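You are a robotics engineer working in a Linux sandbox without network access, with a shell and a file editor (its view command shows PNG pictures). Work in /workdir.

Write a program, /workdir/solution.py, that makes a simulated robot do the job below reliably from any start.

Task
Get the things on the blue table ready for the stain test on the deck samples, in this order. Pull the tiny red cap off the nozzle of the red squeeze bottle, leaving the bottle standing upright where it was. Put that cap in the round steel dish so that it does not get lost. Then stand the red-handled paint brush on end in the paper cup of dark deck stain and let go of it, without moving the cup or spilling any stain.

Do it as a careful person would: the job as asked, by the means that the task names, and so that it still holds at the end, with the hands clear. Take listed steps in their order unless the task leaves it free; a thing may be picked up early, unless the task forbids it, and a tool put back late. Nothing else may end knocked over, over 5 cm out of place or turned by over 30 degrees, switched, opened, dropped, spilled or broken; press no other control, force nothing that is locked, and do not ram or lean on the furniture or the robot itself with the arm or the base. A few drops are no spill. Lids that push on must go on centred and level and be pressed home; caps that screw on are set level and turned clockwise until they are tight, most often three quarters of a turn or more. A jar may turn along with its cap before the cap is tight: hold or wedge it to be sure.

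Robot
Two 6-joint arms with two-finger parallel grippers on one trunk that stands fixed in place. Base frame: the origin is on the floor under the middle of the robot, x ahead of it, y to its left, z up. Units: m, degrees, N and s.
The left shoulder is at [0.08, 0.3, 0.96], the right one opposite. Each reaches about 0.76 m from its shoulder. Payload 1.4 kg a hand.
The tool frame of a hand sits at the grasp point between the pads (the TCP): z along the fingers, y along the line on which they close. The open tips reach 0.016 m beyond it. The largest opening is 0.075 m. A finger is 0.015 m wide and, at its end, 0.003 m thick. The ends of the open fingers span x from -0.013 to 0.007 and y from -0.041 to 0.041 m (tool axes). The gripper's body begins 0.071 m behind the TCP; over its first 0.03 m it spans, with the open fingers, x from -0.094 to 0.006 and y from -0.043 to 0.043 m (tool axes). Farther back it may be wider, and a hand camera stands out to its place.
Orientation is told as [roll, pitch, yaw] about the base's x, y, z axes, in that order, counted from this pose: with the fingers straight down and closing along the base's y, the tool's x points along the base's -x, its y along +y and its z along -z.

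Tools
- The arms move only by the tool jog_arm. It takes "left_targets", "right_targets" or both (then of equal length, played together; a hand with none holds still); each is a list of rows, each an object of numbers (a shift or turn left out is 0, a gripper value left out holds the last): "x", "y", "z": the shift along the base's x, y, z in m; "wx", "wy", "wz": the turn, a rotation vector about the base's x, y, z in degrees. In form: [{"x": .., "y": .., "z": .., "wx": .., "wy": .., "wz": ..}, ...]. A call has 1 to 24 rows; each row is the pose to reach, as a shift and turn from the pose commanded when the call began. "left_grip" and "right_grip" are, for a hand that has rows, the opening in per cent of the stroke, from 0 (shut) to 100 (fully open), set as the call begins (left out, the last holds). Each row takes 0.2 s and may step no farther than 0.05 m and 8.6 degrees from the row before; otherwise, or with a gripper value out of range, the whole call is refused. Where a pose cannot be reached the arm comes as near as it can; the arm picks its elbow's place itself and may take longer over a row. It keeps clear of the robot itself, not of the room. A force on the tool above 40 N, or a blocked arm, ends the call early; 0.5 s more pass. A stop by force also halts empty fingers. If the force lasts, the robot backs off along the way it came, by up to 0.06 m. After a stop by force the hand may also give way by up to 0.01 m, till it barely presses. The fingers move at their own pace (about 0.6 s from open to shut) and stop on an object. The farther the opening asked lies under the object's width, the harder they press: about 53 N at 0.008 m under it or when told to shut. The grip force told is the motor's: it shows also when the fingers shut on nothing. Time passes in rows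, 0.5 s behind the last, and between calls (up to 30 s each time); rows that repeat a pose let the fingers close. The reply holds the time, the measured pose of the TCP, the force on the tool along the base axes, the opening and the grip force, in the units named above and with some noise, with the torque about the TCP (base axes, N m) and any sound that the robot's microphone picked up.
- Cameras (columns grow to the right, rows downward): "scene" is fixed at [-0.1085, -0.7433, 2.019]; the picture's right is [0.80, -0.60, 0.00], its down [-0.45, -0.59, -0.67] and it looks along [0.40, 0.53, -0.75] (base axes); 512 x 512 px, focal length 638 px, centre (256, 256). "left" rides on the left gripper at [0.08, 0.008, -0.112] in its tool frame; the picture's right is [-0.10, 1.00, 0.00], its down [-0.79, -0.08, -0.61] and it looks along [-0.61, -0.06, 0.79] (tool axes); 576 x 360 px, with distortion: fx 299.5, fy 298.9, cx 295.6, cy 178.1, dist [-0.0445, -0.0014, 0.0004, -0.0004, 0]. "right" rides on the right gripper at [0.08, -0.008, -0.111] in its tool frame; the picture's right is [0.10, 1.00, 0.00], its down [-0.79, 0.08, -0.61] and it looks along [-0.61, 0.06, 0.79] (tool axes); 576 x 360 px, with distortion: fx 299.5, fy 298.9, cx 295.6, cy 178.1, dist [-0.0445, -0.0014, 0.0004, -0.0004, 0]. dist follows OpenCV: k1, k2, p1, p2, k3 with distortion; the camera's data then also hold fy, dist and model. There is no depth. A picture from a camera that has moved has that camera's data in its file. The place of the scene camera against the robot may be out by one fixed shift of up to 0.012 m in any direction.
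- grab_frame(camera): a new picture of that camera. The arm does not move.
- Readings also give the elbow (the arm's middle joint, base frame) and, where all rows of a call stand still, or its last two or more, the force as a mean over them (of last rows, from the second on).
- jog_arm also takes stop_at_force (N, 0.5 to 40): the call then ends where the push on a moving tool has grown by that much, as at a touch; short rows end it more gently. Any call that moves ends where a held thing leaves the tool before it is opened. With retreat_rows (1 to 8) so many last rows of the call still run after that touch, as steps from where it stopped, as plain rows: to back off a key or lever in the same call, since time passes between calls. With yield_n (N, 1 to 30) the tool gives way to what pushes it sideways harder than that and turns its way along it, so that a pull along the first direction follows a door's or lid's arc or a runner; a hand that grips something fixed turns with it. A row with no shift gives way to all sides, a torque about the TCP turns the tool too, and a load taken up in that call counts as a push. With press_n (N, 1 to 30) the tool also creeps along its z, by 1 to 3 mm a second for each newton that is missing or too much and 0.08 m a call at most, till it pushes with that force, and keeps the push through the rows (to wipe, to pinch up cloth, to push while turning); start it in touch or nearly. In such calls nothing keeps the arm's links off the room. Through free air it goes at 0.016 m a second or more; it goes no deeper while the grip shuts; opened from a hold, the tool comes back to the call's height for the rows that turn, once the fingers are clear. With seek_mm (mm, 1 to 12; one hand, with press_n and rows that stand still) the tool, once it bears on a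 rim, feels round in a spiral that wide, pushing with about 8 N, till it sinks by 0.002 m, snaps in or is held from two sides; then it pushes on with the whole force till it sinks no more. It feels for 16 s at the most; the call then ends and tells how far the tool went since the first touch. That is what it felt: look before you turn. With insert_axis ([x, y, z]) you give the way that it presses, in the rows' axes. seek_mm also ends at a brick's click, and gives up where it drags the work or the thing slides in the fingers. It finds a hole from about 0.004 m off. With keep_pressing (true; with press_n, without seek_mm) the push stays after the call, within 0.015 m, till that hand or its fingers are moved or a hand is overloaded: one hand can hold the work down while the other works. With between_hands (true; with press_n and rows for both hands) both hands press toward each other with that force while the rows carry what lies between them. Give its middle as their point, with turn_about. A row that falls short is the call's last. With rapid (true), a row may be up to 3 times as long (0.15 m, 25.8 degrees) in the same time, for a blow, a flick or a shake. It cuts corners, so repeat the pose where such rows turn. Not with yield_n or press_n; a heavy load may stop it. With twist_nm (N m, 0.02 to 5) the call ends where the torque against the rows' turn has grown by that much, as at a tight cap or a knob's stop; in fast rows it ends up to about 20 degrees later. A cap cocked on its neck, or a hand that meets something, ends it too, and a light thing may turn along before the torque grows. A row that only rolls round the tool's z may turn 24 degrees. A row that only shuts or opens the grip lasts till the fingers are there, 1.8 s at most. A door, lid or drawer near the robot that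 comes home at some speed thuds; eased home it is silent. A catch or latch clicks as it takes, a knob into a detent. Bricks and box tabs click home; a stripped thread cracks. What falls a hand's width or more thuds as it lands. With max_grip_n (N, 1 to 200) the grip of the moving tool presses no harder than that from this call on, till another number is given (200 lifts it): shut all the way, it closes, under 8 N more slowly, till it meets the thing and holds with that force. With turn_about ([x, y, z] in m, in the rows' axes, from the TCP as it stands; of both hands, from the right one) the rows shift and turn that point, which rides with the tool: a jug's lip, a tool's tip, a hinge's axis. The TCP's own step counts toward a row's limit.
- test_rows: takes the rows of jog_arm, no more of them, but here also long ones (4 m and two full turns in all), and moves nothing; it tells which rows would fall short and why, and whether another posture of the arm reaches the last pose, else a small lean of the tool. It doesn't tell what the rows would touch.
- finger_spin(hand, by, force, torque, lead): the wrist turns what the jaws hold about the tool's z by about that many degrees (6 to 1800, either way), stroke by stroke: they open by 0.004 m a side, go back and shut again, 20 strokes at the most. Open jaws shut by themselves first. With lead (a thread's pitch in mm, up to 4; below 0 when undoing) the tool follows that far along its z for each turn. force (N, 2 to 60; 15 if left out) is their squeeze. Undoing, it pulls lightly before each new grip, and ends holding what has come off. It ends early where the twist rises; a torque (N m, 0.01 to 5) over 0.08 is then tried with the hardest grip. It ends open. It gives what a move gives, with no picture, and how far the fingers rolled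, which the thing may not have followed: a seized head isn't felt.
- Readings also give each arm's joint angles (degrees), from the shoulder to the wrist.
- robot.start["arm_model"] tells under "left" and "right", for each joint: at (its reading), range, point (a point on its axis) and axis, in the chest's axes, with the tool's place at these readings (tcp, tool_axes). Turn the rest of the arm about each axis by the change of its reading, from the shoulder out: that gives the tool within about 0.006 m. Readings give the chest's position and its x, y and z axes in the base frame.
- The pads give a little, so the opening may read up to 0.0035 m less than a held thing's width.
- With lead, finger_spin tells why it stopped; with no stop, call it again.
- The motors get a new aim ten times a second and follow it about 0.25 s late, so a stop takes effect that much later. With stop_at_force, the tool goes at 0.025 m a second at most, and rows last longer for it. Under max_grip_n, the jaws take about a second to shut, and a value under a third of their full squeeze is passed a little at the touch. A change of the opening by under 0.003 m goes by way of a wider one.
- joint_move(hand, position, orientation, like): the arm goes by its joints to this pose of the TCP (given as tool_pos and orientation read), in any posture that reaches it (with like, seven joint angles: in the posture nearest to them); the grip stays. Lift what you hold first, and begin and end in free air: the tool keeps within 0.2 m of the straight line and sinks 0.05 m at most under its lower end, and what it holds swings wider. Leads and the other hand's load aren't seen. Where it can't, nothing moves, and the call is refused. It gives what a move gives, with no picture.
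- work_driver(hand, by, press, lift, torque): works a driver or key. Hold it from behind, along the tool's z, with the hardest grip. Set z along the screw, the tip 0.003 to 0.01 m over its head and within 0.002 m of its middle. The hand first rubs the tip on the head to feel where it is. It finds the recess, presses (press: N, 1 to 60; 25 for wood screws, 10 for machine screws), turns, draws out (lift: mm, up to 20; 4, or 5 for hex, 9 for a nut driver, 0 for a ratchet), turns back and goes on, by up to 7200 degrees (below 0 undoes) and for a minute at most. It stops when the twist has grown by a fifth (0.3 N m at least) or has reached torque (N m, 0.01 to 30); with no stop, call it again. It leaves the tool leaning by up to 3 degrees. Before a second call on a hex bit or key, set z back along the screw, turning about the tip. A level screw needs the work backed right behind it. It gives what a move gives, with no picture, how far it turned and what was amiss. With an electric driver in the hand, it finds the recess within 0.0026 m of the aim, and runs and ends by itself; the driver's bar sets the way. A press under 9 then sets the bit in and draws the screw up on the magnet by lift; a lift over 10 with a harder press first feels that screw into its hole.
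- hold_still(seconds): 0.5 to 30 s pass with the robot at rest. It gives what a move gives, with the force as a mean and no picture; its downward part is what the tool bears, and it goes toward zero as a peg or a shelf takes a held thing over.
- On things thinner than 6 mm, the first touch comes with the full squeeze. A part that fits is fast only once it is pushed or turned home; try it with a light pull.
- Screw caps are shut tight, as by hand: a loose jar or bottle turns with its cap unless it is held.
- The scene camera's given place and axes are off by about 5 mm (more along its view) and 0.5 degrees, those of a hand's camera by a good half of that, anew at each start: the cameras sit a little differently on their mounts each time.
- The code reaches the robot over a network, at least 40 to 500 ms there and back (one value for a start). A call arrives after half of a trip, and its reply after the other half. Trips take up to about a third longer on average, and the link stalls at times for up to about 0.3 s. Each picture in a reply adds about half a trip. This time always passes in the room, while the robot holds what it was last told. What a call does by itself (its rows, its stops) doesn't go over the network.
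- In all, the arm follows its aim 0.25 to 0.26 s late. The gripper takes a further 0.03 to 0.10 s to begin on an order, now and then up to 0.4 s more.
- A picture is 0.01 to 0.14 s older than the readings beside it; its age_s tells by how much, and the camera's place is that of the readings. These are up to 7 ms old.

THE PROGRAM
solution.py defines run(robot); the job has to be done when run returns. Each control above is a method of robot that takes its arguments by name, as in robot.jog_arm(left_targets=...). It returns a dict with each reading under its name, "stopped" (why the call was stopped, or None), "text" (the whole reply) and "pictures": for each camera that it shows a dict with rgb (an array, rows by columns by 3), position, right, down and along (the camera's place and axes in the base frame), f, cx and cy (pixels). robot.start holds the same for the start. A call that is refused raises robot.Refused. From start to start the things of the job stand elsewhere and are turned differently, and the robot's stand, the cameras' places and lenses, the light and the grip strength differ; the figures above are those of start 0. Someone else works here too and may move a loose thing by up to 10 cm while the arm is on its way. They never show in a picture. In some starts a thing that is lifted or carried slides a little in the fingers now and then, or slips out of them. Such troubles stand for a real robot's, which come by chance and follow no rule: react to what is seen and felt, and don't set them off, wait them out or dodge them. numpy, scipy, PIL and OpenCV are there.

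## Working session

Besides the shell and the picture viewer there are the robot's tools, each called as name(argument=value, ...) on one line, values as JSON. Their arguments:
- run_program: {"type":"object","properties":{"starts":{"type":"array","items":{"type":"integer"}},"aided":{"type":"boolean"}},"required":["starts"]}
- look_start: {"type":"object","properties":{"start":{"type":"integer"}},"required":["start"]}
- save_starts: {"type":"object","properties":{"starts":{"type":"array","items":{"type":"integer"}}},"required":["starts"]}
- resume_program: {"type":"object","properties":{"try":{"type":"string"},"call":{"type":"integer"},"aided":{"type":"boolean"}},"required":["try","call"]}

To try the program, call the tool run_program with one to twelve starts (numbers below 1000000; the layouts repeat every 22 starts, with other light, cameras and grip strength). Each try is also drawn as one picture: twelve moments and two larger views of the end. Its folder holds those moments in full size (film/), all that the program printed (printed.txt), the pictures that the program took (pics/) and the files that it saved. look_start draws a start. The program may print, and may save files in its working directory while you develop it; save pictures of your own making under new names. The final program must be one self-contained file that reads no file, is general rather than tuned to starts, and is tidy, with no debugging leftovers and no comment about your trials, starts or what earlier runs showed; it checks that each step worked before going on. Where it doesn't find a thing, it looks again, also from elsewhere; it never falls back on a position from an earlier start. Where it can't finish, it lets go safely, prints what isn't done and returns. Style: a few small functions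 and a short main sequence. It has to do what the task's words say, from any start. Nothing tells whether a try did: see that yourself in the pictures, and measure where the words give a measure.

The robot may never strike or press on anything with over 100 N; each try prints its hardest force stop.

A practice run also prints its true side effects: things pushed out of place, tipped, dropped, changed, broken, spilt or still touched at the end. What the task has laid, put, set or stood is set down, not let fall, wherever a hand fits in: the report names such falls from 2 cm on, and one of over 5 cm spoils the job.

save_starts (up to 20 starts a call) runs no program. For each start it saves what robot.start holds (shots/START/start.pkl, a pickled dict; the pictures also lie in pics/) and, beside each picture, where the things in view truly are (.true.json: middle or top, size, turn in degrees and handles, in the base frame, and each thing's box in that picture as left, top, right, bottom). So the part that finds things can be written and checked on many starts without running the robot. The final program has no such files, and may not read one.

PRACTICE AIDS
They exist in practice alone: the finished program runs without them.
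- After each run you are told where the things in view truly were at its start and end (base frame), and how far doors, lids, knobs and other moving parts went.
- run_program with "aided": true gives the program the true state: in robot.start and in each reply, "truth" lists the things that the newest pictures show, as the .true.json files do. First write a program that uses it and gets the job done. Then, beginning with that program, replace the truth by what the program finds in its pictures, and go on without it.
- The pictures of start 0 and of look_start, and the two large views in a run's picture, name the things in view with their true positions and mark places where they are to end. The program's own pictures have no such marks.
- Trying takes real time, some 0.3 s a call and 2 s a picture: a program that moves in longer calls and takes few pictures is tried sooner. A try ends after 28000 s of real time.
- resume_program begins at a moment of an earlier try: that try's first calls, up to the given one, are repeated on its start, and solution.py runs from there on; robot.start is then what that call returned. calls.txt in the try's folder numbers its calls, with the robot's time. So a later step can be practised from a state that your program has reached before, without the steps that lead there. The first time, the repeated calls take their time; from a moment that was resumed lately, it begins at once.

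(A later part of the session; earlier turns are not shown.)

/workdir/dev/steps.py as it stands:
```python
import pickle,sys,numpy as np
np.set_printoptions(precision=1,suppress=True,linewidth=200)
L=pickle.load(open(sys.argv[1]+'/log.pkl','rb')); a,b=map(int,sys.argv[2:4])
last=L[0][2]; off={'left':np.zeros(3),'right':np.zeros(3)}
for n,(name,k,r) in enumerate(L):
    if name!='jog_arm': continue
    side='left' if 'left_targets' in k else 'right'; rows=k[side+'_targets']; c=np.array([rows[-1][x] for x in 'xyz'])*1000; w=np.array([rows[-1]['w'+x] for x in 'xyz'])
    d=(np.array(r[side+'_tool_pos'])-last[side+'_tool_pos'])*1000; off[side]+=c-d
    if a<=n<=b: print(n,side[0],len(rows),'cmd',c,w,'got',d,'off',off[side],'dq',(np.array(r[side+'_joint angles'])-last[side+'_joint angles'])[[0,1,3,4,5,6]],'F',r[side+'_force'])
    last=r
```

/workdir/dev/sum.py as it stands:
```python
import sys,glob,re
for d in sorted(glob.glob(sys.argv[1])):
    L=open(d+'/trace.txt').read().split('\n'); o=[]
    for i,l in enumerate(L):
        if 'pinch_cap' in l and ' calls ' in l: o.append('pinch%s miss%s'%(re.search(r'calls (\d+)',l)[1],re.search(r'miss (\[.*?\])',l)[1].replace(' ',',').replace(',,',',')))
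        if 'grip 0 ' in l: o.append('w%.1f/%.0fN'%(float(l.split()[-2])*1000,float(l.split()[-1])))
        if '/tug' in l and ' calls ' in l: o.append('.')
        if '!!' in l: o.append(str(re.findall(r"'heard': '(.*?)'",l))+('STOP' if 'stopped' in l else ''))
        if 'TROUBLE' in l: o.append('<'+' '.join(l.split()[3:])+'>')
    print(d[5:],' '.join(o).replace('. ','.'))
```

```bash
cd /workdir && ls runs/*start84* runs/*start84*/ | head -30; cat runs/*start84/printed.txt | tail -40; sed -n 1,140p runs/*start84/trace.txt | cut -c1-260
```

```text
runs/033_start84:
calls.txt
film
film.png
log.pkl
pics
printed.txt
solution.py
trace.txt

runs/033_start84/:
calls.txt
film
film.png
log.pkl
pics
printed.txt
solution.py
trace.txt
at call 56: Could not yet pull the cap off the bottle: the cap did not come off.
at call 81: Could not yet pull the cap off the bottle: the cap did not come off.
at call 107: Could not yet pull the cap off the bottle: the cap did not come off.
at call 131: Could not yet pull the cap off the bottle: the cap did not come off.
at call 162: Could not yet pull the cap off the bottle: the cap did not come off.
at call 191: Could not yet pull the cap off the bottle: the cap did not come off.
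Not done: pull the cap off the bottle, put the cap in the dish, stand the brush in the cup.
5 survey/look_around/calibrate ['finger', 'finger'] [[0.93, 0.87]] d [[0.0, 0.0, 0.0], [0.0, 0.0, 0.0]] [-2.9 -0.3  4.7]
13 survey/look_around/calibrate ['finger', 'finger'] [[0.88, 0.91]] d [[0.0, 0.0, 0.0], [0.0, 0.0, 0.0]] [-2.9 -1.8  4.1]
19 survey/find ['bottle'] [[1.0]] d [[1.5, -2.2, 0.0]]
19 survey/find ['dish'] [[0.82]] d [[0.7, 0.5, 0.0]]
19 survey/find ['cup'] [[1.0]] d [[1.1, -0.4, 0.0]]
19 survey/find ['brush'] [[0.91]] d [[-0.5, -2.3, 0.0]]
19 survey ['bottle', 'dish', 'cup', 'brush'] [[1.0, 0.84, 1.0, 0.9], [0.7, 0.86, 0.58, 0.9], [0.87, 0.94, 0.74, 0.78], [0.86, 0.93, 0.74, 0.96], [1.0, 0.89, 0.79, 0.83], [1.0, 0.19, 0.79, 0.94], [0.71, 0.92, 0.49, 0.74]] d [[11.7, 7.3, 0.0], [18.1, 3.1, 0.0], 
20 pull_cap/require/refresh/locate ['bottle'] [[1.0]] d [[-0.0, -0.1, 0.0]]
20 pull_cap/require/refresh/locate ['dish'] [[0.84]] d [[-0.1, -0.1, 0.0]]
20 pull_cap/require/refresh/locate ['cup'] [[1.0]] d [[0.2, -0.3, 0.0]]
20 pull_cap/require/refresh/locate ['brush'] [[0.88]] d [[-0.0, 0.7, 0.0]]
21 pull_cap left grip 0.045 0.0451 0.1
24 pull_cap/watch/locate ['bottle'] [[0.87], [1.0]] d [[0.0, 0.0, 0.0]] [-0.5  0.1  0.5  0.8  0.5 -1.2]
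26 pull_cap left calls 2 miss [ 0.2 -4.   2.2] [-0.2 -0.5 -0.2] F [-4.8, 1.4, -1.1] t 56.9 w 0.0451
28 pull_cap/watch/locate ['bottle'] [[0.88], [1.0]] d [[0.0, -0.0, 0.0]] [-0.3  0.   0.7  0.9  0.4 -1.2]
29 pull_cap left calls 1 miss [-2.4 -1.4  1.4] [-0.   0.3 -0.2] F [0.3, -0.9, 1.9] t 60.0 w 0.0451
31 pull_cap/watch/locate ['bottle'] [[1.0], [1.0]] d [[-0.0, -0.0, 0.0]] [-0.3  0.1  0.6  1.   0.4 -1.2]
32 pull_cap left calls 1 miss [-1.2 -0.9 -1.4] [-0.1 -0.1 -0. ] F [-7.3, 1.2, -2.3] t 62.4 w 0.0451
34 pull_cap/watch/locate ['bottle'] [[0.97], [0.95]] d [[0.1, -0.2, 0.0]] [-0.3  0.2  0.5  1.   0.4 -1.4]
36 pull_cap/pinch_cap left calls 2 miss [-0.1  0.2  0.7] [-0.1 -0.1  0. ] F [-5.4, 0.9, -1.1] t 65.4 w 0.0451
37 pull_cap/pinch_cap left grip 0 0.0067 36.6
38 pull_cap/tug left calls 1 miss [-0.2 -0.3 -3.6] [0.1 0.5 0.1] F [0.7, -0.2, 0.1] t 71.3 w 0.0067
39 pull_cap/tug left calls 1 miss [ 0.  -0.  -3.9] [0.  0.4 0.1] F [-3.5, 2.1, -0.6] t 72.5 w 0.0067
40 pull_cap/tug left calls 1 miss [-0.8 -0.9 -3.7] [ 0.1  0.6 -0.1] F [-1.4, -0.7, -1.4] t 73.7 w 0.0067
41 !! pull_cap/tug/move/move/follow/jog {'heard': 'pop'}
41 pull_cap/tug left calls 1 miss [-0.3  0.4 -3.9] [0.1 0.7 0.1] F [-3.2, 1.5, -2.5] t 74.9 w 0.0067
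42 !! pull_cap/tug/move/move/follow/jog {'heard': 'snap'}
42 pull_cap/tug left calls 1 miss [ -0.3   0.1 -11.5] [ 0.6  1.8 -0.1] F [-5.5, 2.2, -4.8] t 76.4 w 0.0067
43 pull_cap/tug left calls 1 miss [ 0.2  0.  -4.2] [ 0.3  0.9 -0. ] F [-3.2, 0.4, -0.1] t 77.7 w 0.0067
44 pull_cap/tug left calls 1 miss [ 0.4  0.7 -3.4] [ 0.2  0.8 -0. ] F [-1.8, 0.5, -2.1] t 78.9 w 0.0067
45 pull_cap/tug left calls 1 miss [ 0.5  0.7 -3.9] [ 0.3  0.8 -0. ] F [-1.8, 0.0, -3.1] t 80.1 w 0.0067
46 pull_cap/tug left calls 1 miss [ 0.2 -0.1 -3.5] [0.3 0.5 0.2] F [2.5, -0.6, 0.6] t 81.3 w 0.0067
47 pull_cap/tug left calls 1 miss [ 0.5  0.4 -4.4] [0.1 0.5 0.1] F [-3.1, 0.2, -4.0] t 82.5 w 0.0067
48 pull_cap/tug left calls 1 miss [ 0.6  0.4 -3.8] [0.2 0.5 0.1] F [-6.2, 1.3, -5.1] t 83.6 w 0.0067
49 pull_cap/tug left calls 1 miss [ 0.2 -0.4 -3.3] [0.  0.4 0.1] F [-1.6, 0.3, -4.2] t 84.8 w 0.0067
50 pull_cap/tug left calls 1 miss [ 0.3 -0.1 -3.7] [0.2 0.4 0.1] F [-2.1, 0.9, -4.4] t 86.0 w 0.0067
51 pull_cap/tug left calls 1 miss [ 0.2 -1.2 -2.6] [0.  0.3 0. ] F [-4.3, 1.5, -7.2] t 87.2 w 0.0067
52 pull_cap/tug left calls 1 miss [ 1.   0.3 -1.2] [-0.1 -0.1  0.1] F [-3.8, 1.4, -5.6] t 88.4 w 0.0067
54 !! pull_cap/tug/move/move/settle/follow/jog {'heard': 'pop'}
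55 pull_cap/tug left calls 3 miss [ 0.5  1.  22.7] [-1.1 -4.4  0.1] F [5.4, -2.6, 3.3] t 91.8 w 0.0067
56 pull_cap/tug/let_go left grip 0.045 0.0446 0.0
56 TROUBLE pull_cap/tug the cap did not come off
57 stand_clear/lift left calls 1 miss [-7.4  2.9 15.4] [-0.5 -1.6  0. ] F [-7.6, 2.7, -6.0] t 96.8 w 0.0446
59 pull_cap/require/refresh/locate ['bottle'] [[0.98]] d [[1.0, 0.1, 0.0]]
59 pull_cap/require/refresh/locate ['dish'] [[0.84]] d [[-0.0, -0.0, 0.0]]
59 pull_cap/require/refresh/locate ['cup'] [[1.0]] d [[0.0, -0.0, 0.0]]
59 pull_cap/require/refresh/locate ['brush'] [[0.89]] d [[0.0, -0.0, 0.0]]
60 pull_cap left grip 0.045 0.0446 0.0
63 pull_cap/watch/locate ['bottle'] [[0.91], [0.98]] d [[-0.0, -0.0, 0.0]] [-0.5  0.3  0.3  0.8  0.5 -1.3]
63 cap_on_nozzle True
64 pull_cap left calls 1 miss [3.1 0.5 4.1] [ 0.  -0.2 -0.1] F [2.6, -1.1, 2.7] t 112.2 w 0.0446
66 pull_cap/watch/locate ['bottle'] [[0.82], [0.98]] d [[0.0, -0.0, 0.0]] [-0.3  0.1  0.5  1.   0.4 -1.3]
68 pull_cap left calls 2 miss [ 0.  -0.8 -2.3] [ 0.2  0.2 -0.2] F [-1.4, 0.5, 0.8] t 116.3 w 0.0446
70 pull_cap/watch/locate ['bottle'] [[1.0], [0.98]] d [[-0.0, -0.0, 0.0]] [-0.3  0.2  0.5  1.   0.4 -1.2]
71 pull_cap left calls 1 miss [-2.1  0.6  0.2] [-0.3 -0.5 -0.1] F [-7.8, 2.0, -2.1] t 118.5 w 0.0446
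73 pull_cap/watch/locate ['bottle'] [[0.98], [0.92]] d [[0.0, -0.1, 0.0]] [-0.3  0.2  0.4  1.   0.3 -1.3]
73 pull_cap/pinch_cap left calls 0 miss [-0.9 -0.3 -0.8] [-0.1 -0.6 -0.1] F [-7.8, 2.0, -2.1] t 118.5 w 0.0446
74 pull_cap/pinch_cap left grip 0 0.0073 38.2
75 pull_cap/tug left calls 1 miss [ 0.1  0.1 -3.4] [0.2 0.4 0. ] F [-4.8, 1.0, -0.8] t 125.5 w 0.0073
76 pull_cap/tug left calls 1 miss [ 0.5  0.1 -0.7] [-0.1  0.1 -0.1] F [-4.4, 0.9, -0.6] t 126.7 w 0.0073
77 pull_cap/tug left calls 1 miss [ 1.3  1.1 -0.8] [ 0.1 -0.1  0.3] F [-8.0, 1.4, -3.1] t 127.9 w 0.0073
80 pull_cap/tug left calls 3 miss [-0.1 -0.5  0.3] [ 0.1  0.1 -0.2] F [0.8, -0.3, 0.9] t 131.0 w 0.0073
81 pull_cap/tug/let_go left grip 0.045 0.0457 0.1
81 TROUBLE pull_cap/tug the cap did not come off
82 stand_clear/lift left calls 1 miss [-0.1  1.7 -1.4] [-0.  -0.2  0. ] F [-12.5, 2.6, -9.4] t 136.1 w 0.0457
84 pull_cap/require/refresh/locate ['bottle'] [[0.99]] d [[-0.0, 0.2, 0.0]]
84 pull_cap/require/refresh/locate ['dish'] [[0.84]] d [[-0.0, 0.0, 0.0]]
84 pull_cap/require/refresh/locate ['cup'] [[1.0]] d [[-0.0, 0.0, 0.0]]
84 pull_cap/require/refresh/locate ['brush'] [[0.88]] d [[-0.0, 0.0, 0.0]]
85 pull_cap left grip 0.045 0.0457 0.0
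88 pull_cap/watch/locate ['bottle'] [[0.92], [0.99]] d [[0.0, -0.0, 0.0]] [-0.5  0.3  0.3  0.8  0.4 -1.3]
88 cap_on_nozzle True
89 pull_cap left calls 1 miss [-2.3  0.7  3.4] [0.3 0.3 0. ] F [-2.8, 0.6, -0.9] t 151.2 w 0.0457
91 pull_cap/watch/locate ['bottle'] [[0.61], [0.99]] d [[0.1, -0.1, 0.0]] [-0.5  0.4  0.7  1.1  0.4 -1. ]
93 pull_cap left calls 2 miss [ 1.3 -0.7 -0.8] [-0.1 -0.1 -0.2] F [-2.4, 0.5, 1.3] t 155.3 w 0.0457
95 pull_cap/watch/locate ['bottle'] [[0.99], [0.99]] d [[-0.0, -0.0, 0.0]] [-0.3  0.1  0.5  1.   0.3 -1.2]
97 pull_cap left calls 2 miss [-1.  -0.1 -1.8] [-0.1 -0.  -0.1] F [-8.4, 0.8, -3.0] t 158.5 w 0.0457
99 pull_cap/watch/locate ['bottle'] [[0.99], [0.92]] d [[-0.0, -0.1, 0.0]] [-0.3  0.2  0.4  1.   0.3 -1.3]
100 pull_cap/pinch_cap left calls 1 miss [-0.9 -0.4 -1.3] [ 0.  -0.1 -0.1] F [-5.0, 1.9, -3.1] t 160.4 w 0.0457
101 pull_cap/pinch_cap left grip 0 0.0075 27.3
102 pull_cap/tug left calls 1 miss [ 0.3  0.4 -2.7] [0.1 0.4 0. ] F [-4.2, 0.5, -1.4] t 166.4 w 0.0075
103 pull_cap/tug left calls 1 miss [ 0.9  0.4 -0.5] [-0.1 -0.   0. ] F [-5.8, 1.4, -1.5] t 167.6 w 0.0075
104 pull_cap/tug left calls 1 miss [ 1.  -0.  -1.1] [-0.2 -0.1  0. ] F [-3.1, 1.1, -1.5] t 168.8 w 0.0075
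106 pull_cap/tug left calls 2 miss [0.2 0.5 0.2] [0.1 0.1 0.2] F [2.7, -1.0, -0.5] t 171.0 w 0.0075
107 pull_cap/tug/let_go left grip 0.045 0.0453 0.2
107 TROUBLE pull_cap/tug the cap did not come off
108 stand_clear/lift left calls 1 miss [-2.9  0.1  4.5] [-0.1 -0.4 -0.2] F [-6.4, 2.6, -5.8] t 176.0 w 0.0453
110 pull_cap/require/refresh/locate ['bottle'] [[0.98]] d [[-0.0, 0.1, 0.0]]
110 pull_cap/require/refresh/locate ['dish'] [[0.84]] d [[0.0, 0.0, 0.0]]
110 pull_cap/require/refresh/locate ['cup'] [[1.0]] d [[0.0, -0.0, 0.0]]
110 pull_cap/require/refresh/locate ['brush'] [[0.88]] d [[0.0, 0.0, 0.0]]
111 pull_cap left grip 0.045 0.0453 0.0
114 pull_cap/watch/locate ['bottle'] [[0.91], [0.98]] d [[-0.0, 0.0, 0.0]] [-0.5  0.3  0.3  0.8  0.4 -1.3]
114 cap_on_nozzle True
116 pull_cap left calls 2 miss [-0.2 -1.9  0.9] [ 0.1  0.1 -0.4] F [1.0, 0.7, 2.1] t 193.1 w 0.0453
118 pull_cap/watch/locate ['bottle'] [[0.72], [0.98]] d [[0.1, -0.1, 0.0]] [-0.4  0.3  0.7  1.   0.4 -1.3]
119 pull_cap left calls 1 miss [-1.9  0.3  2.2] [ 0.1  0.3 -0.1] F [-4.9, 1.9, 0.6] t 196.2 w 0.0453
121 pull_cap/watch/locate ['bottle'] [[0.99], [0.98]] d [[-0.0, 0.0, 0.0]] [-0.3  0.   0.6  1.1  0.3 -1.3]
122 pull_cap left calls 1 miss [-2.6 -0.1  0.3] [-0.3 -0.3  0. ] F [-5.0, 0.8, 1.4] t 198.7 w 0.0453
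124 pull_cap/watch/locate ['bottle'] [[0.98], [0.93]] d [[-0.0, -0.1, 0.0]] [-0.3  0.2  0.5  1.   0.3 -1.2]
124 pull_cap/pinch_cap left calls 0 miss [-0.6 -0.9 -0.3] [-0.2 -0.5 -0.1] F [-5.0, 0.8, 1.4] t 198.7 w 0.0453
125 pull_cap/pinch_cap left grip 0 0.007 29.8
126 pull_cap/tug left calls 1 miss [ 0.3 -0.6 -2.5] [ 0.1  0.5 -0.1] F [-5.3, 1.5, 0.1] t 205.8 w 0.007
127 pull_cap/tug left calls 1 miss [ 0.2 -1.4 -2.4] [ 0.1  0.3 -0.1] F [1.7, -0.4, -0.9] t 207.0 w 0.007
128 pull_cap/tug left calls 1 miss [ 1.1  0.1 -2.2] [-0.   0.2  0. ] F [-4.3, 1.2, -1.7] t 208.2 w 0.007
129 pull_cap/tug left calls 1 miss [ 1.1 -0.  -1.9] [-0.  0.  0.] F [-0.8, -0.5, 0.4] t 209.4 w 0.007
130 pull_cap/tug left calls 1 miss [0.2 0.3 2.1] [-0.1 -0.   0. ] F [5.8, -2.6, 1.6] t 210.6 w 0.007
131 pull_cap/tug/let_go left grip 0.045 0.0453 0.0
131 TROUBLE pull_cap/tug the cap did not come off
132 stand_clear/lift left calls 1 miss [-1.8  0.9  7.8] [-0.4 -1.4 -0.1] F [-10.5, 3.2, -7.5] t 215.5 w 0.0453
134 pull_cap/require/refresh/locate ['bottle'] [[0.98]] d [[-0.0, 0.1, 0.0]]
134 pull_cap/require/refresh/locate ['dish'] [[0.84]] d [[0.0, -0.0, 0.0]]
134 pull_cap/require/refresh/locate ['cup'] [[1.0]] d [[-0.0, 0.0, 0.0]]
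134 pull_cap/require/refresh/locate ['brush'] [[0.89]] d [[-0.0, -0.0, 0.0]]
135 pull_cap left grip 0.045 0.0453 0.1
138 pull_cap/watch/locate ['bottle'] [[0.91], [0.98]] d [[-0.0, 0.0, 0.0]] [-0.5  0.2  0.4  0.8  0.4 -1.3]
138 cap_on_nozzle True
141 pull_cap left calls 3 miss [ 0.1 -0.3 -3.2] [ 0.2  0.5 -0.1] F [2.5, -1.0, 2.2] t 233.3 w 0.0453
143 pull_cap/watch/locate ['bottle'] [[0.83], [0.98]] d [[0.0, -0.1, 0.0]] [-0.3  0.2  0.7  1.   0.4 -1.2]
145 pull_cap left calls 2 miss [-0.4  0.2  0.6] [0.  0.2 0.1] F [-3.8, 0.5, 0.8] t 237.3 w 0.0453
147 pull_cap/watch/locate ['bottle'] [[0.99], [0.98]] d [[-0.0, 0.0, 0.0]] [-0.3  0.1  0.5  1.   0.4 -1.2]
148 pull_cap left calls 1 miss [-3.2  0.9 -2.2] [-0.3 -0.1  0. ] F [-10.2, 2.3, -3.1] t 239.5 w 0.0453
150 pull_cap/watch/locate ['bottle'] [[0.99], [0.93]] d [[0.0, -0.1, 0.0]] [-0.3  0.2  0.5  1.   0.4 -1.2]
153 pull_cap/pinch_cap left calls 3 miss [-0.1  0.1 -1.6] [-0.2  0.1  0. ] F [-3.9, 1.1, -1.5] t 243.4 w 0.0453
154 pull_cap/pinch_cap left grip 0 0.0074 33.7
155 pull_cap/tug left calls 1 miss [ 0.1 -0.  -3.2] [0.1 0.3 0.1] F [-3.8, 0.3, -0.9] t 249.4 w 0.0074
156 pull_cap/tug left calls 1 miss [ 0.9  0.5 -1.3] [-0.   0.2  0. ] F [-4.1, 0.9, -2.8] t 250.6 w 0.0074
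157 pull_cap/tug left calls 1 miss [ 0.7  0.8 -2.8] [-0.   0.2  0.1] F [-2.3, 0.1, -1.7] t 251.7 w 0.0074
158 pull_cap/tug left calls 1 miss [ 0.3 -1.4 -2.2] [-0.  0.  0.] F [-2.8, 1.1, -1.5] t 252.9 w 0.0074
161 pull_cap/tug left calls 3 miss [ 0.5 -0.3  2.2] [ 0.  -0.1 -0. ] F [1.6, -0.4, 1.9] t 256.1 w 0.0074
162 pull_cap/tug/let_go left grip 0.045 0.0451 0.2
162 TROUBLE pull_cap/tug the cap did not come off
163 stand_clear/lift left calls 1 miss [-3.   1.1  1.1] [-0.1 -0.3  0. ] F [-9.2, 4.0, -6.8] t 261.1 w 0.0451
165 pull_cap/require/refresh/locate ['bottle'] [[0.98]] d [[-0.0, 0.1, 0.0]]
165 pull_cap/require/refresh/locate ['dish'] [[0.84]] d [[-0.0, 0.0, 0.0]]
165 pull_cap/require/refresh/locate ['cup'] [[1.0]] d [[0.0, 0.0, 0.0]]
165 pull_cap/require/refresh/locate ['brush'] [[0.88]] d [[0.1, 0.0, 0.0]]
166 pull_cap left grip 0.045 0.0451 0.1
169 pull_cap/watch/locate ['bottle'] [[0.92], [0.98]] d [[-0.0, 0.0, 0.0]] [-0.4  0.3  0.3  0.7  0.5 -1.3]
169 cap_on_nozzle True
```

```bash
cd /workdir && python3 dev/sum.py 'runs/033_*' | cut -c1-700; python3 dev/steps.py runs/033_start84 36 58; python3 dev/steps.py runs/033_start80 30 70
```

```text
033_start79 pinch1 miss[-0.5,-1.3,-0.2] w6.8/34N .........['pop'] .w23.9/52N
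033_start80 pinch1 miss[,1.5,0.2,-0.6] w6.9/38N .['pop'] .['snap'] ..............<the cap did not come off> pinch5 miss[-0.2,-0.4,-1.1] w6.6/36N ...['pop'] ..w23.5/58N w24.0/58N
033_start81 pinch1 miss[-0.6,-0.6,-0.5] w7.4/33N .........['pop'] .w23.8/50N w24.6/50N
033_start82 pinch3 miss[,0.2,-0.2,-1.2] w7.2/34N .['pop'] ...w24.0/52N
033_start83 pinch3 miss[,0.4,-0.1,-0.9] w7.0/35N ...['pop'] ..w24.4/52N
033_start84 pinch2 miss[-0.1,0.2,0.7] w6.7/37N ...['pop'] .['snap'] ...........['pop'] .<the cap did not come off> pinch0 miss[-0.9,-0.3,-0.8] w7.3/38N ....<the cap did not come off> pinch1 miss[-0.9,-0.4,-1.3] w7.5/27N ....<the cap did not come off> pinch0 miss[-0.6,-0.9,-0.3] w7.0/30N .....<the cap did not come off> pinch3 miss[-0.1,0.1,-1.6] w7.4/34N .....<the cap did not come off> pinch2 miss[,0.5,-0.1,-1.1] w7.3/31N ....<the cap did not come off>
033_start85 pinch0 miss[-0.2,-0.8,-1.6] w6.7/35N ['pop'] ....w24.0/55N w24.2/55N
033_start86 pinch2 miss[-0.5,-0.4,-0.1] w7.1/37N .['pop'] ...w23.8/56N w24.2/56N
033_start87 pinch7 miss[0.1,0.1,0.3] w7.1/38N ..['pop'] ..w23.8/58N
033_start88 pinch1 miss[,0.1,-0.8,0.3] w7.4/34N ..['pop'] ...w24.2/53N []STOP <the right arm was stopped: stopped in row 14 (right hand): the arm was blocked; the commanded pose is now the measured one> []STOP <the right arm was stopped: stopped in row 13 (right hand): the arm was blocked; the commanded pose is now the measured one> <the cup has been moved>
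033_start90 pinch5 miss[,0.5,0.3,-5.5] w7.6/34N .['pop'] ..w23.7/57N
36 l 1 cmd [ 0.3 -0.5  1.6] [-0.1 -0.1 -0. ] got [ 0.5 -0.4  2.5] off [ 1.5  1.8 -2.7] dq [ 0.   0.  -0.4  0.1 -0.1  0.2] F [-5.4, 0.9, -1.1]
37 l 8 cmd [0. 0. 0.] [0. 0. 0.] got [0.8 0.2 0.7] off [ 0.7  1.6 -3.4] dq [-0.1  0.2 -0.5  0.6 -0.2  0.1] F [-1.8, -0.2, 0.5]
38 l 2 cmd [-0.1  0.   4. ] [-0.1 -0.5 -0. ] got [-0.2 -0.3  0.4] off [0.9 1.9 0.2] dq [ 0.1 -0.1  0.   0.   0.1  0. ] F [0.7, -0.2, 0.1]
39 l 2 cmd [0.1 0.3 4. ] [-0.1 -0.5 -0.1] got [0.2 0.3 0.1] off [0.8 2.  4.1] dq [-0.1  0.   0.   0.   0.   0.1] F [-3.5, 2.1, -0.6]
40 l 2 cmd [-0.1  0.   4. ] [-0.  -0.4 -0.1] got [-0.8 -0.9  0.3] off [1.5 2.9 7.8] dq [ 0.1  0.  -0.2  0.4 -0.2  0. ] F [-1.4, -0.7, -1.4]
41 l 2 cmd [0.7 0.9 4. ] [-0.1 -0.6  0.1] got [0.5 1.3 0.1] off [ 1.7  2.5 11.7] dq [-0.1  0.  -0.1  0.2  0.1  0. ] F [-3.2, 1.5, -2.5]
42 l 4 cmd [ 0.1 -0.3 12. ] [-0.4 -1.6 -0.1] got [ 0.  -0.3  0.5] off [ 1.7  2.5 23.2] dq [ 0.   0.  -0.4  0.5 -0.1 -0.1] F [-5.5, 2.2, -4.8]
43 l 2 cmd [ 0.2 -0.1  4. ] [-0.3 -0.9  0.1] got [ 0.5 -0.1 -0.2] off [ 1.4  2.5 27.5] dq [ 0.   0.1 -0.1  0.   0.   0. ] F [-3.2, 0.4, -0.1]
44 l 2 cmd [-0.3  0.   4. ] [-0.3 -0.9  0. ] got [0.2 0.7 0.6] off [ 0.9  1.9 30.9] dq [-0.1  0.   0.  -0.1  0.   0.1] F [-1.8, 0.5, -2.1]
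45 l 2 cmd [-0.5 -0.7  4. ] [-0.2 -0.8  0. ] got [0.1 0.  0.1] off [ 0.3  1.2 34.8] dq [ 0.   0.   0.   0.   0.  -0.1] F [-1.8, 0.0, -3.1]
46 l 2 cmd [-0.6 -0.7  4. ] [-0.3 -0.8  0. ] got [-0.3 -0.8  0.5] off [-0.   1.3 38.3] dq [ 0.2  0.   0.2 -0.4  0.2  0. ] F [2.5, -0.6, 0.6]
47 l 2 cmd [-0.3  0.1  4. ] [-0.2 -0.5 -0.2] got [ 0.3  0.5 -0.4] off [-0.7  1.  42.7] dq [-0.1  0.   0.   0.  -0.1  0.1] F [-3.1, 0.2, -4.0]
48 l 2 cmd [-0.6 -0.4  4. ] [-0.1 -0.5 -0.1] got [0.1 0.  0.2] off [-1.4  0.6 46.5] dq [ 0.   0.   0.  -0.1  0.  -0.1] F [-6.2, 1.3, -5.1]
49 l 2 cmd [-0.7 -0.4  4. ] [-0.2 -0.5 -0.1] got [-0.4 -0.8  0.7] off [-1.7  1.  49.8] dq [ 0.1  0.  -0.1  0.   0.   0.1] F [-1.6, 0.3, -4.2]
50 l 2 cmd [-0.3  0.4  4. ] [-0.  -0.4 -0.1] got [0.1 0.3 0.3] off [-2.1  1.2 53.5] dq [-0.1  0.   0.   0.   0.   0. ] F [-2.1, 0.9, -4.4]
51 l 2 cmd [-0.4  0.1  4. ] [-0.1 -0.4 -0.1] got [-0.2 -1.1  1.4] off [-2.3  2.4 56.2] dq [ 0.1  0.  -0.2  0.   0.   0. ] F [-4.3, 1.5, -7.2]
52 l 2 cmd [-0.2  1.2  4. ] [-0.  -0.3 -0. ] got [0.8 1.5 2.8] off [-3.4  2.2 57.4] dq [-0.1  0.  -0.2 -0.1  0.  -0.1] F [-3.8, 1.4, -5.6]
53 l 2 cmd [-0.9 -0.3 -7.4] [ 0.2  0.6 -0.1] got [-0.6 -2.2  0.7] off [-3.7  4.1 49.3] dq [ 0.1  0.   0.  -0.2 -0.3  0.1] F [-2.5, 2.3, -5.7]
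54 l 1 cmd [ 0.2  1.8 -7.8] [0.3 0.9 0.3] got [-0.2  2.2 11. ] off [-3.3  3.7 30.5] dq [-0.2 -0.5  0.5 -2.4 -0.1  0. ] F [3.3, -1.8, -1.2]
55 l 2 cmd [ -0.2  -0.1 -19.3] [0.9 2.7 0.2] got [-0.1  0.9  3.7] off [-3.4  2.6  7.5] dq [ 0.  -0.2  0.7 -1.8  0.3 -0.2] F [5.4, -2.6, 3.3]
56 l 4 cmd [0. 0. 0.] [0. 0. 0.] got [-0.3  0.  -0.2] off [-3.1  2.6  7.7] dq [ 0.  -0.1  0.1  0.  -0.1  0. ] F [5.3, -1.5, 1.3]
57 l 12 cmd [ -1.7   0.5 139.7] [-0. -0.  0.] got [ -9.3   3.5 155.1] off [ 4.5 -0.4 -7.7] dq [ -0.1   7.3 -46.4  37.5  -0.2   0. ] F [-7.6, 2.7, -6.0]
58 l 20 cmd [-421.4  314.5  -62.8] [-5.2 26.6 56.1] got [-414.8  313.   -67.5] off [-2.1  1.1 -3. ] dq [-52.5 -71.5  51.8  46.1   4.3   0.9] F [2.0, -1.6, 2.5]
32 r 3 cmd [30.9 10.3  0.1] [ 0.6 -0.3  0.2] got [31.   9.5 -4.1] off [ 3.5  0.6 -3.1] dq [-0.2  7.2 -8.5  0.9 -0.7  0.4] F [-8.9, -2.5, -3.8]
33 r 1 cmd [-0.3  1.   4. ] [ 0.2 -0.2 -0.1] got [1.3 0.8 4.5] off [ 1.8  0.7 -3.6] dq [ 0.1  0.2 -1.   0.6  0.1  0.3] F [-5.7, -0.9, -0.8]
36 r 1 cmd [-1.6  0.4  0.1] [-0.4  0.1 -0. ] got [-0.5  1.  -0.1] off [ 0.7  0.1 -3.4] dq [ 0.1 -0.1  0.   0.1  0.1 -0.2] F [-0.7, -0.2, -0.5]
37 r 8 cmd [0. 0. 0.] [0. 0. 0.] got [ 0.  -0.3 -1.1] off [ 0.7  0.4 -2.3] dq [0.  0.1 0.  0.2 0.2 0.1] F [0.2, -0.3, 0.7]
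38 r 2 cmd [-0. -0.  4.] [ 0.1 -0.5 -0. ] got [0.  0.  0.2] off [0.7 0.4 1.5] dq [ 0.  -0.1  0.   0.   0.   0. ] F [-1.6, -0.5, -0.7]
39 r 2 cmd [-0. -0.  4.] [ 0.1 -0.5 -0.1] got [-0.3  0.8  0.1] off [ 0.9 -0.4  5.4] dq [0.2 0.  0.  0.  0.3 0.1] F [-2.7, -1.2, -1.4]
40 r 4 cmd [ 0.2 -0.8 12. ] [ 0.3 -1.4  0.1] got [ 0.4 -1.5  0.6] off [ 0.7  0.3 16.8] dq [-0.2  0.  -0.3  0.6 -0.2 -0.1] F [-2.8, -1.0, -2.7]
41 r 2 cmd [-0.2  0.7  4. ] [ 0.3 -0.7  0.2] got [-0.2  0.6  0. ] off [ 0.8  0.3 20.8] dq [ 0.   0.  -0.2  0.2 -0.3  0. ] F [-0.5, 0.9, -1.6]
42 r 2 cmd [0.  0.1 4. ] [ 0.3 -0.8 -0. ] got [-0.4  1.1  0.1] off [ 1.2 -0.7 24.7] dq [ 0.1  0.  -0.1  0.2  0.2  0. ] F [-3.5, -0.2, -4.0]
43 r 2 cmd [ 0.4 -1.   4. ] [ 0.3 -0.9 -0.1] got [ 0.5 -1.6  0.1] off [ 1.1 -0.1 28.6] dq [-0.1  0.   0.   0.  -0.1  0. ] F [-1.4, 0.1, -2.1]
44 r 2 cmd [-0.1  0.6  4. ] [ 0.3 -0.8 -0. ] got [-0.2  0.7  0.2] off [ 1.3 -0.2 32.4] dq [ 0.   0.   0.  -0.1  0.1  0. ] F [0.6, 0.2, -0.9]
45 r 2 cmd [ 0.1 -0.1  4. ] [ 0.3 -0.8 -0. ] got [ 0.1 -0.2  0.2] off [ 1.3 -0.1 36.2] dq [0. 0. 0. 0. 0. 0.] F [-2.6, -0.7, -3.1]
46 r 2 cmd [0.  0.1 4. ] [ 0.3 -0.7 -0. ] got [0.  0.7 0.1] off [ 1.3 -0.7 40.1] dq [ 0.1  0.1  0.  -0.2  0.   0. ] F [-2.4, -0.1, -2.2]
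47 r 2 cmd [ 0.  -0.6  4. ] [ 0.2 -0.7 -0. ] got [ 0.4 -0.6  0.5] off [ 1.  -0.8 43.7] dq [-0.1  0.   0.1 -0.3  0.   0. ] F [-2.0, -0.4, -2.5]
48 r 2 cmd [-0.4 -0.   4. ] [ 0.1 -0.5  0. ] got [ 0.7 -0.3  1.2] off [-0.1 -0.5 46.5] dq [ 0.   0.   0.  -0.3  0.   0. ] F [-1.0, -0.6, -4.1]
49 r 2 cmd [-1.1  0.3  4. ] [ 0.  -0.2  0.1] got [-0.2  0.2  0.2] off [-0.9 -0.4 50.2] dq [ 0.  -0.1  0.   0.   0.   0. ] F [-1.7, -0.9, -5.1]
50 r 2 cmd [-0.9  0.1  4. ] [ 0.  -0.2  0. ] got [-0.6  0.5 -0.1] off [-1.2 -0.8 54.3] dq [0.1 0.  0.  0.2 0.  0.1] F [-0.8, -0.3, -5.4]
51 r 2 cmd [-0.3 -0.4  4. ] [ 0.  -0.3  0. ] got [ 0.2 -0.5  0.6] off [-1.6 -0.7 57.7] dq [-0.1  0.  -0.2  0.2  0.  -0.1] F [-2.9, -0.3, -6.0]
52 r 2 cmd [-0.5  0.1  4. ] [ 0.  -0.3  0. ] got [0.3 0.6 3.2] off [-2.4 -1.3 58.5] dq [ 0.1  0.  -0.6  0.6  0.   0. ] F [-3.8, -1.6, -8.2]
53 r 2 cmd [-0.7 -0.5 -7.2] [-0.1  0.2  0. ] got [-0.1  0.2 -0.2] off [-3.  -2.  51.5] dq [ 0.   0.   0.2 -0.5  0.   0. ] F [4.4, 1.2, -1.6]
54 r 1 cmd [-0.1 -0.6 -6.5] [-0.2  0.6 -0.1] got [ 0.  -1.7 -4.8] off [-3.1 -0.8 49.8] dq [-0.2  0.   1.  -1.  -0.1 -0.1] F [1.0, 0.4, -2.3]
55 r 1 cmd [-0.5  0.9 -2.3] [-0.1  0.4  0. ] got [-0.5  1.5  0.1] off [-3.2 -1.4 47.4] dq [0.2 0.  0.1 0.  0.1 0. ] F [4.0, 0.0, -2.4]
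56 r 1 cmd [-0.1 -0.5 -2.4] [-0.1  0.4 -0. ] got [ 0.  -0.1  0. ] off [-3.2 -1.7 45. ] dq [0.  0.  0.  0.  0.  0.1] F [4.8, 1.4, -1.7]
57 r 1 cmd [-0.1 -0.4 -2.4] [-0.1  0.4 -0. ] got [ 0.1 -0.4 -0.1] off [-3.4 -1.7 42.8] dq [-0.1  0.   0.1 -0.1  0.  -0.1] F [4.9, 1.2, -2.6]
58 r 1 cmd [-0.2  0.  -2.3] [-0.1  0.4  0. ] got [-0.1  0.3 -0.3] off [-3.5 -2.  40.8] dq [ 0.1  0.   0.1 -0.3  0.   0. ] F [6.0, 2.4, -0.7]
59 r 1 cmd [-0.2 -0.3 -2.1] [-0.1  0.4  0. ] got [ 0.1 -0.9  0.2] off [-3.8 -1.4 38.5] dq [-0.1  0.   0.2 -0.4  0.   0.1] F [3.4, 1.2, -2.8]
60 r 1 cmd [-0.4  0.5 -2.5] [-0.2  0.5  0. ] got [-1.   0.7 -0.5] off [-3.2 -1.6 36.5] dq [ 0.1 -0.1  0.1  0.3  0.   0. ] F [3.0, 0.8, -2.4]
61 r 4 cmd [0. 0. 0.] [0. 0. 0.] got [ 0.2  0.1 13.2] off [-3.4 -1.7 23.3] dq [ 0.  -0.4  0.  -2.4  0.   0. ] F [3.2, 1.1, -1.2]
62 r 12 cmd [ -0.3  -0.1 140.1] [0. 0. 0.] got [ -7.1  -2.8 168.9] off [ 3.4  1.  -5.4] dq [ -0.1   6.2 -45.9  36.4  -0.2   0. ] F [-6.8, -2.5, -6.3]
63 r 20 cmd [-419.3 -309.7  -65.4] [  5.4  27.1 -55.8] got [-419.3 -309.6  -66.6] off [ 3.4  0.9 -4.3] dq [-55.9 -69.6  47.5  48.9   1.3   0. ] F [0.9, 1.3, 3.6]
65 r 4 cmd [0. 0. 0.] [0. 0. 0.] got [ 0.   0.  -0.2] off [ 3.4  0.9 -4.1] dq [0. 0. 0. 0. 0. 0.] F [1.8, 1.4, 2.5]
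66 r 15 cmd [ 272.2  266.7 -116.9] [ 2.2 10.1 57.1] got [ 270.4  265.1 -124.8] off [5.2 2.6 3.9] dq [ 55.7  40.9   0.4 -29.9  -1.8  -0.2] F [-2.9, -1.2, -2.6]
69 r 6 cmd [77.  22.2  6.8] [  4.  -15.7  -0.4] got [78.6 23.1 17.2] off [ 3.7  1.7 -6.5] dq [  0.2   7.9   1.9 -27.5   0.6  -0.6] F [2.5, 1.1, 3.5]
70 r 2 cmd [ -1.1  -0.3 -10. ] [-0.3  1.4 -0.1] got [ 1.4  1.5 -9. ] off [ 1.1 -0.2 -7.5] dq [ 0.2  0.7  0.5 -0.2  0.4  0.1] F [-4.4, -1.7, -1.1]
```

```bash
cd /workdir && cat runs/033_start84/calls.txt | sed -n 36,58p | cut -c1-200; python3 - <<'E'
import pickle
L=pickle.load(open('runs/033_start84/log.pkl','rb'))
for n in (41,42,53,54): print(n, L[n][2]['text'][:900], '\n')
E
```

```text
36 65.4 s jog_arm
37 70.1 s jog_arm
38 71.3 s jog_arm
39 72.5 s jog_arm
40 73.7 s jog_arm
41 74.9 s jog_arm
42 76.4 s jog_arm
43 77.7 s jog_arm
44 78.9 s jog_arm
45 80.1 s jog_arm
46 81.3 s jog_arm
47 82.5 s jog_arm
48 83.6 s jog_arm
49 84.8 s jog_arm
50 86.0 s jog_arm
51 87.2 s jog_arm
52 88.4 s jog_arm
53 89.7 s jog_arm
54 90.6 s jog_arm
55 91.8 s jog_arm
56 93.6 s jog_arm
57 96.8 s jog_arm
58 101.6 s jog_arm
41 clock: 74.9
left_tool_pos: [0.654, 0.1141, 1.1354]
left_orientation: [-129.2, -87.8, 111.5]
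left_force: [-3.2, 1.5, -2.5]
left_torque: [-0.03, 0.01, -0.03]
left_grip_width: 0.0067
left_grip_force: 36.3
left_joint angles: [17.1, 24.7, 0.0, 85.1, -21.1, 89.4, 1.7]
left_elbow: [0.1851, 0.261, 1.1994]
right_tool_pos: [0.2192, -0.4378, 1.244]
right_orientation: [1.1, -70.0, -42.0]
right_force: [1.1, 0.5, 0.7]
right_torque: [0.05, 0.03, -0.05]
right_grip_width: 0.075
right_grip_force: 0.1
right_joint angles: [-41.1, -39.6, 0.0, 89.4, 60.2, 89.8, 0.3]
right_elbow: [-0.054, -0.2034, 1.1604]
left joints allow a turn about the tool's z of: [110.0, -110.0]
chest position: [0.0, 0.0, 0.9601]
chest axes: [[1.0, 0.0, 0.0], [0.0, 1.0, 0.0], [0.0, 0.0, 1.0]]
heard: pop 

42 clock: 76.4
left_tool_pos: [0.654, 0.1138, 1.1359]
left_orientation: [-125.7, -88.0, 107.8]
left_force: [-5.5, 2.2, -4.8]
left_torque: [-0.06, -0.15, -0.04]
left_grip_width: 0.0067
left_grip_force: 35.9
left_joint angles: [17.1, 24.7, 0.0, 84.7, -20.6, 89.3, 1.6]
left_elbow: [0.1851, 0.261, 1.1994]
right_tool_pos: [0.2192, -0.4378, 1.244]
right_orientation: [1.0, -70.0, -42.0]
right_force: [0.9, 1.8, 0.1]
right_torque: [0.04, 0.02, -0.06]
right_grip_width: 0.075
right_grip_force: 0.1
right_joint angles: [-41.1, -39.6, 0.0, 89.4, 60.2, 89.8, 0.3]
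right_elbow: [-0.054, -0.2034, 1.1604]
left joints allow a turn about the tool's z of: [110.0, -110.0]
chest position: [0.0, 0.0, 0.9601]
chest axes: [[1.0, 0.0, -0.0001], [0.0, 1.0, 0.0], [0.0001, 0.0, 1.0]]
heard: snap 

53 clock: 89.7
left_tool_pos: [0.6546, 0.1118, 1.1426]
left_orientation: [-146.4, -87.0, 128.2]
left_force: [-2.5, 2.3, -5.7]
left_torque: [-0.01, -0.12, -0.06]
left_grip_width: 0.0067
left_grip_force: 36.3
left_joint angles: [17.2, 24.8, 0.0, 84.3, -21.5, 89.1, 1.7]
left_elbow: [0.1835, 0.2591, 1.1999]
right_tool_pos: [0.2191, -0.4378, 1.2442]
right_orientation: [1.0, -70.1, -41.9]
right_force: [1.2, 1.2, 0.7]
right_torque: [0.04, 0.02, -0.05]
right_grip_width: 0.075
right_grip_force: 0.0
right_joint angles: [-41.1, -39.7, 0.0, 89.4, 60.2, 89.7, 0.3]
right_elbow: [-0.054, -0.2034, 1.1604]
left joints allow a turn about the tool's z of: [110.0, -110.0]
chest position: [0.0001, 0.0, 0.9601]
chest axes: [[1.0, 0.0, -0.0001], [0.0, 1.0, 0.0], [0.0001, 0.0, 1.0]] 

54 clock: 90.6
left_tool_pos: [0.6544, 0.114, 1.1536]
left_orientation: [-161.1, -84.9, 143.0]
left_force: [3.3, -1.8, -1.2]
left_torque: [0.08, 0.12, 0.03]
left_grip_width: 0.0067
left_grip_force: 36.3
left_joint angles: [17.0, 24.3, 0.0, 84.8, -23.9, 89.0, 1.7]
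left_elbow: [0.1833, 0.2606, 1.2027]
right_tool_pos: [0.2191, -0.4378, 1.2442]
right_orientation: [1.0, -70.1, -41.9]
right_force: [0.7, -0.1, 0.6]
right_torque: [0.05, 0.02, -0.06]
right_grip_width: 0.075
right_grip_force: 0.0
right_joint angles: [-41.1, -39.7, 0.0, 89.4, 60.2, 89.7, 0.3]
right_elbow: [-0.054, -0.2034, 1.1604]
left joints allow a turn about the tool's z of: [110.0, -110.0]
chest position: [0.0, 0.0, 0.9601]
chest axes: [[1.0, 0.0, 0.0], [0.0, 1.0, 0.0], [0.0, 0.0, 1.0]]
heard: pop 
```

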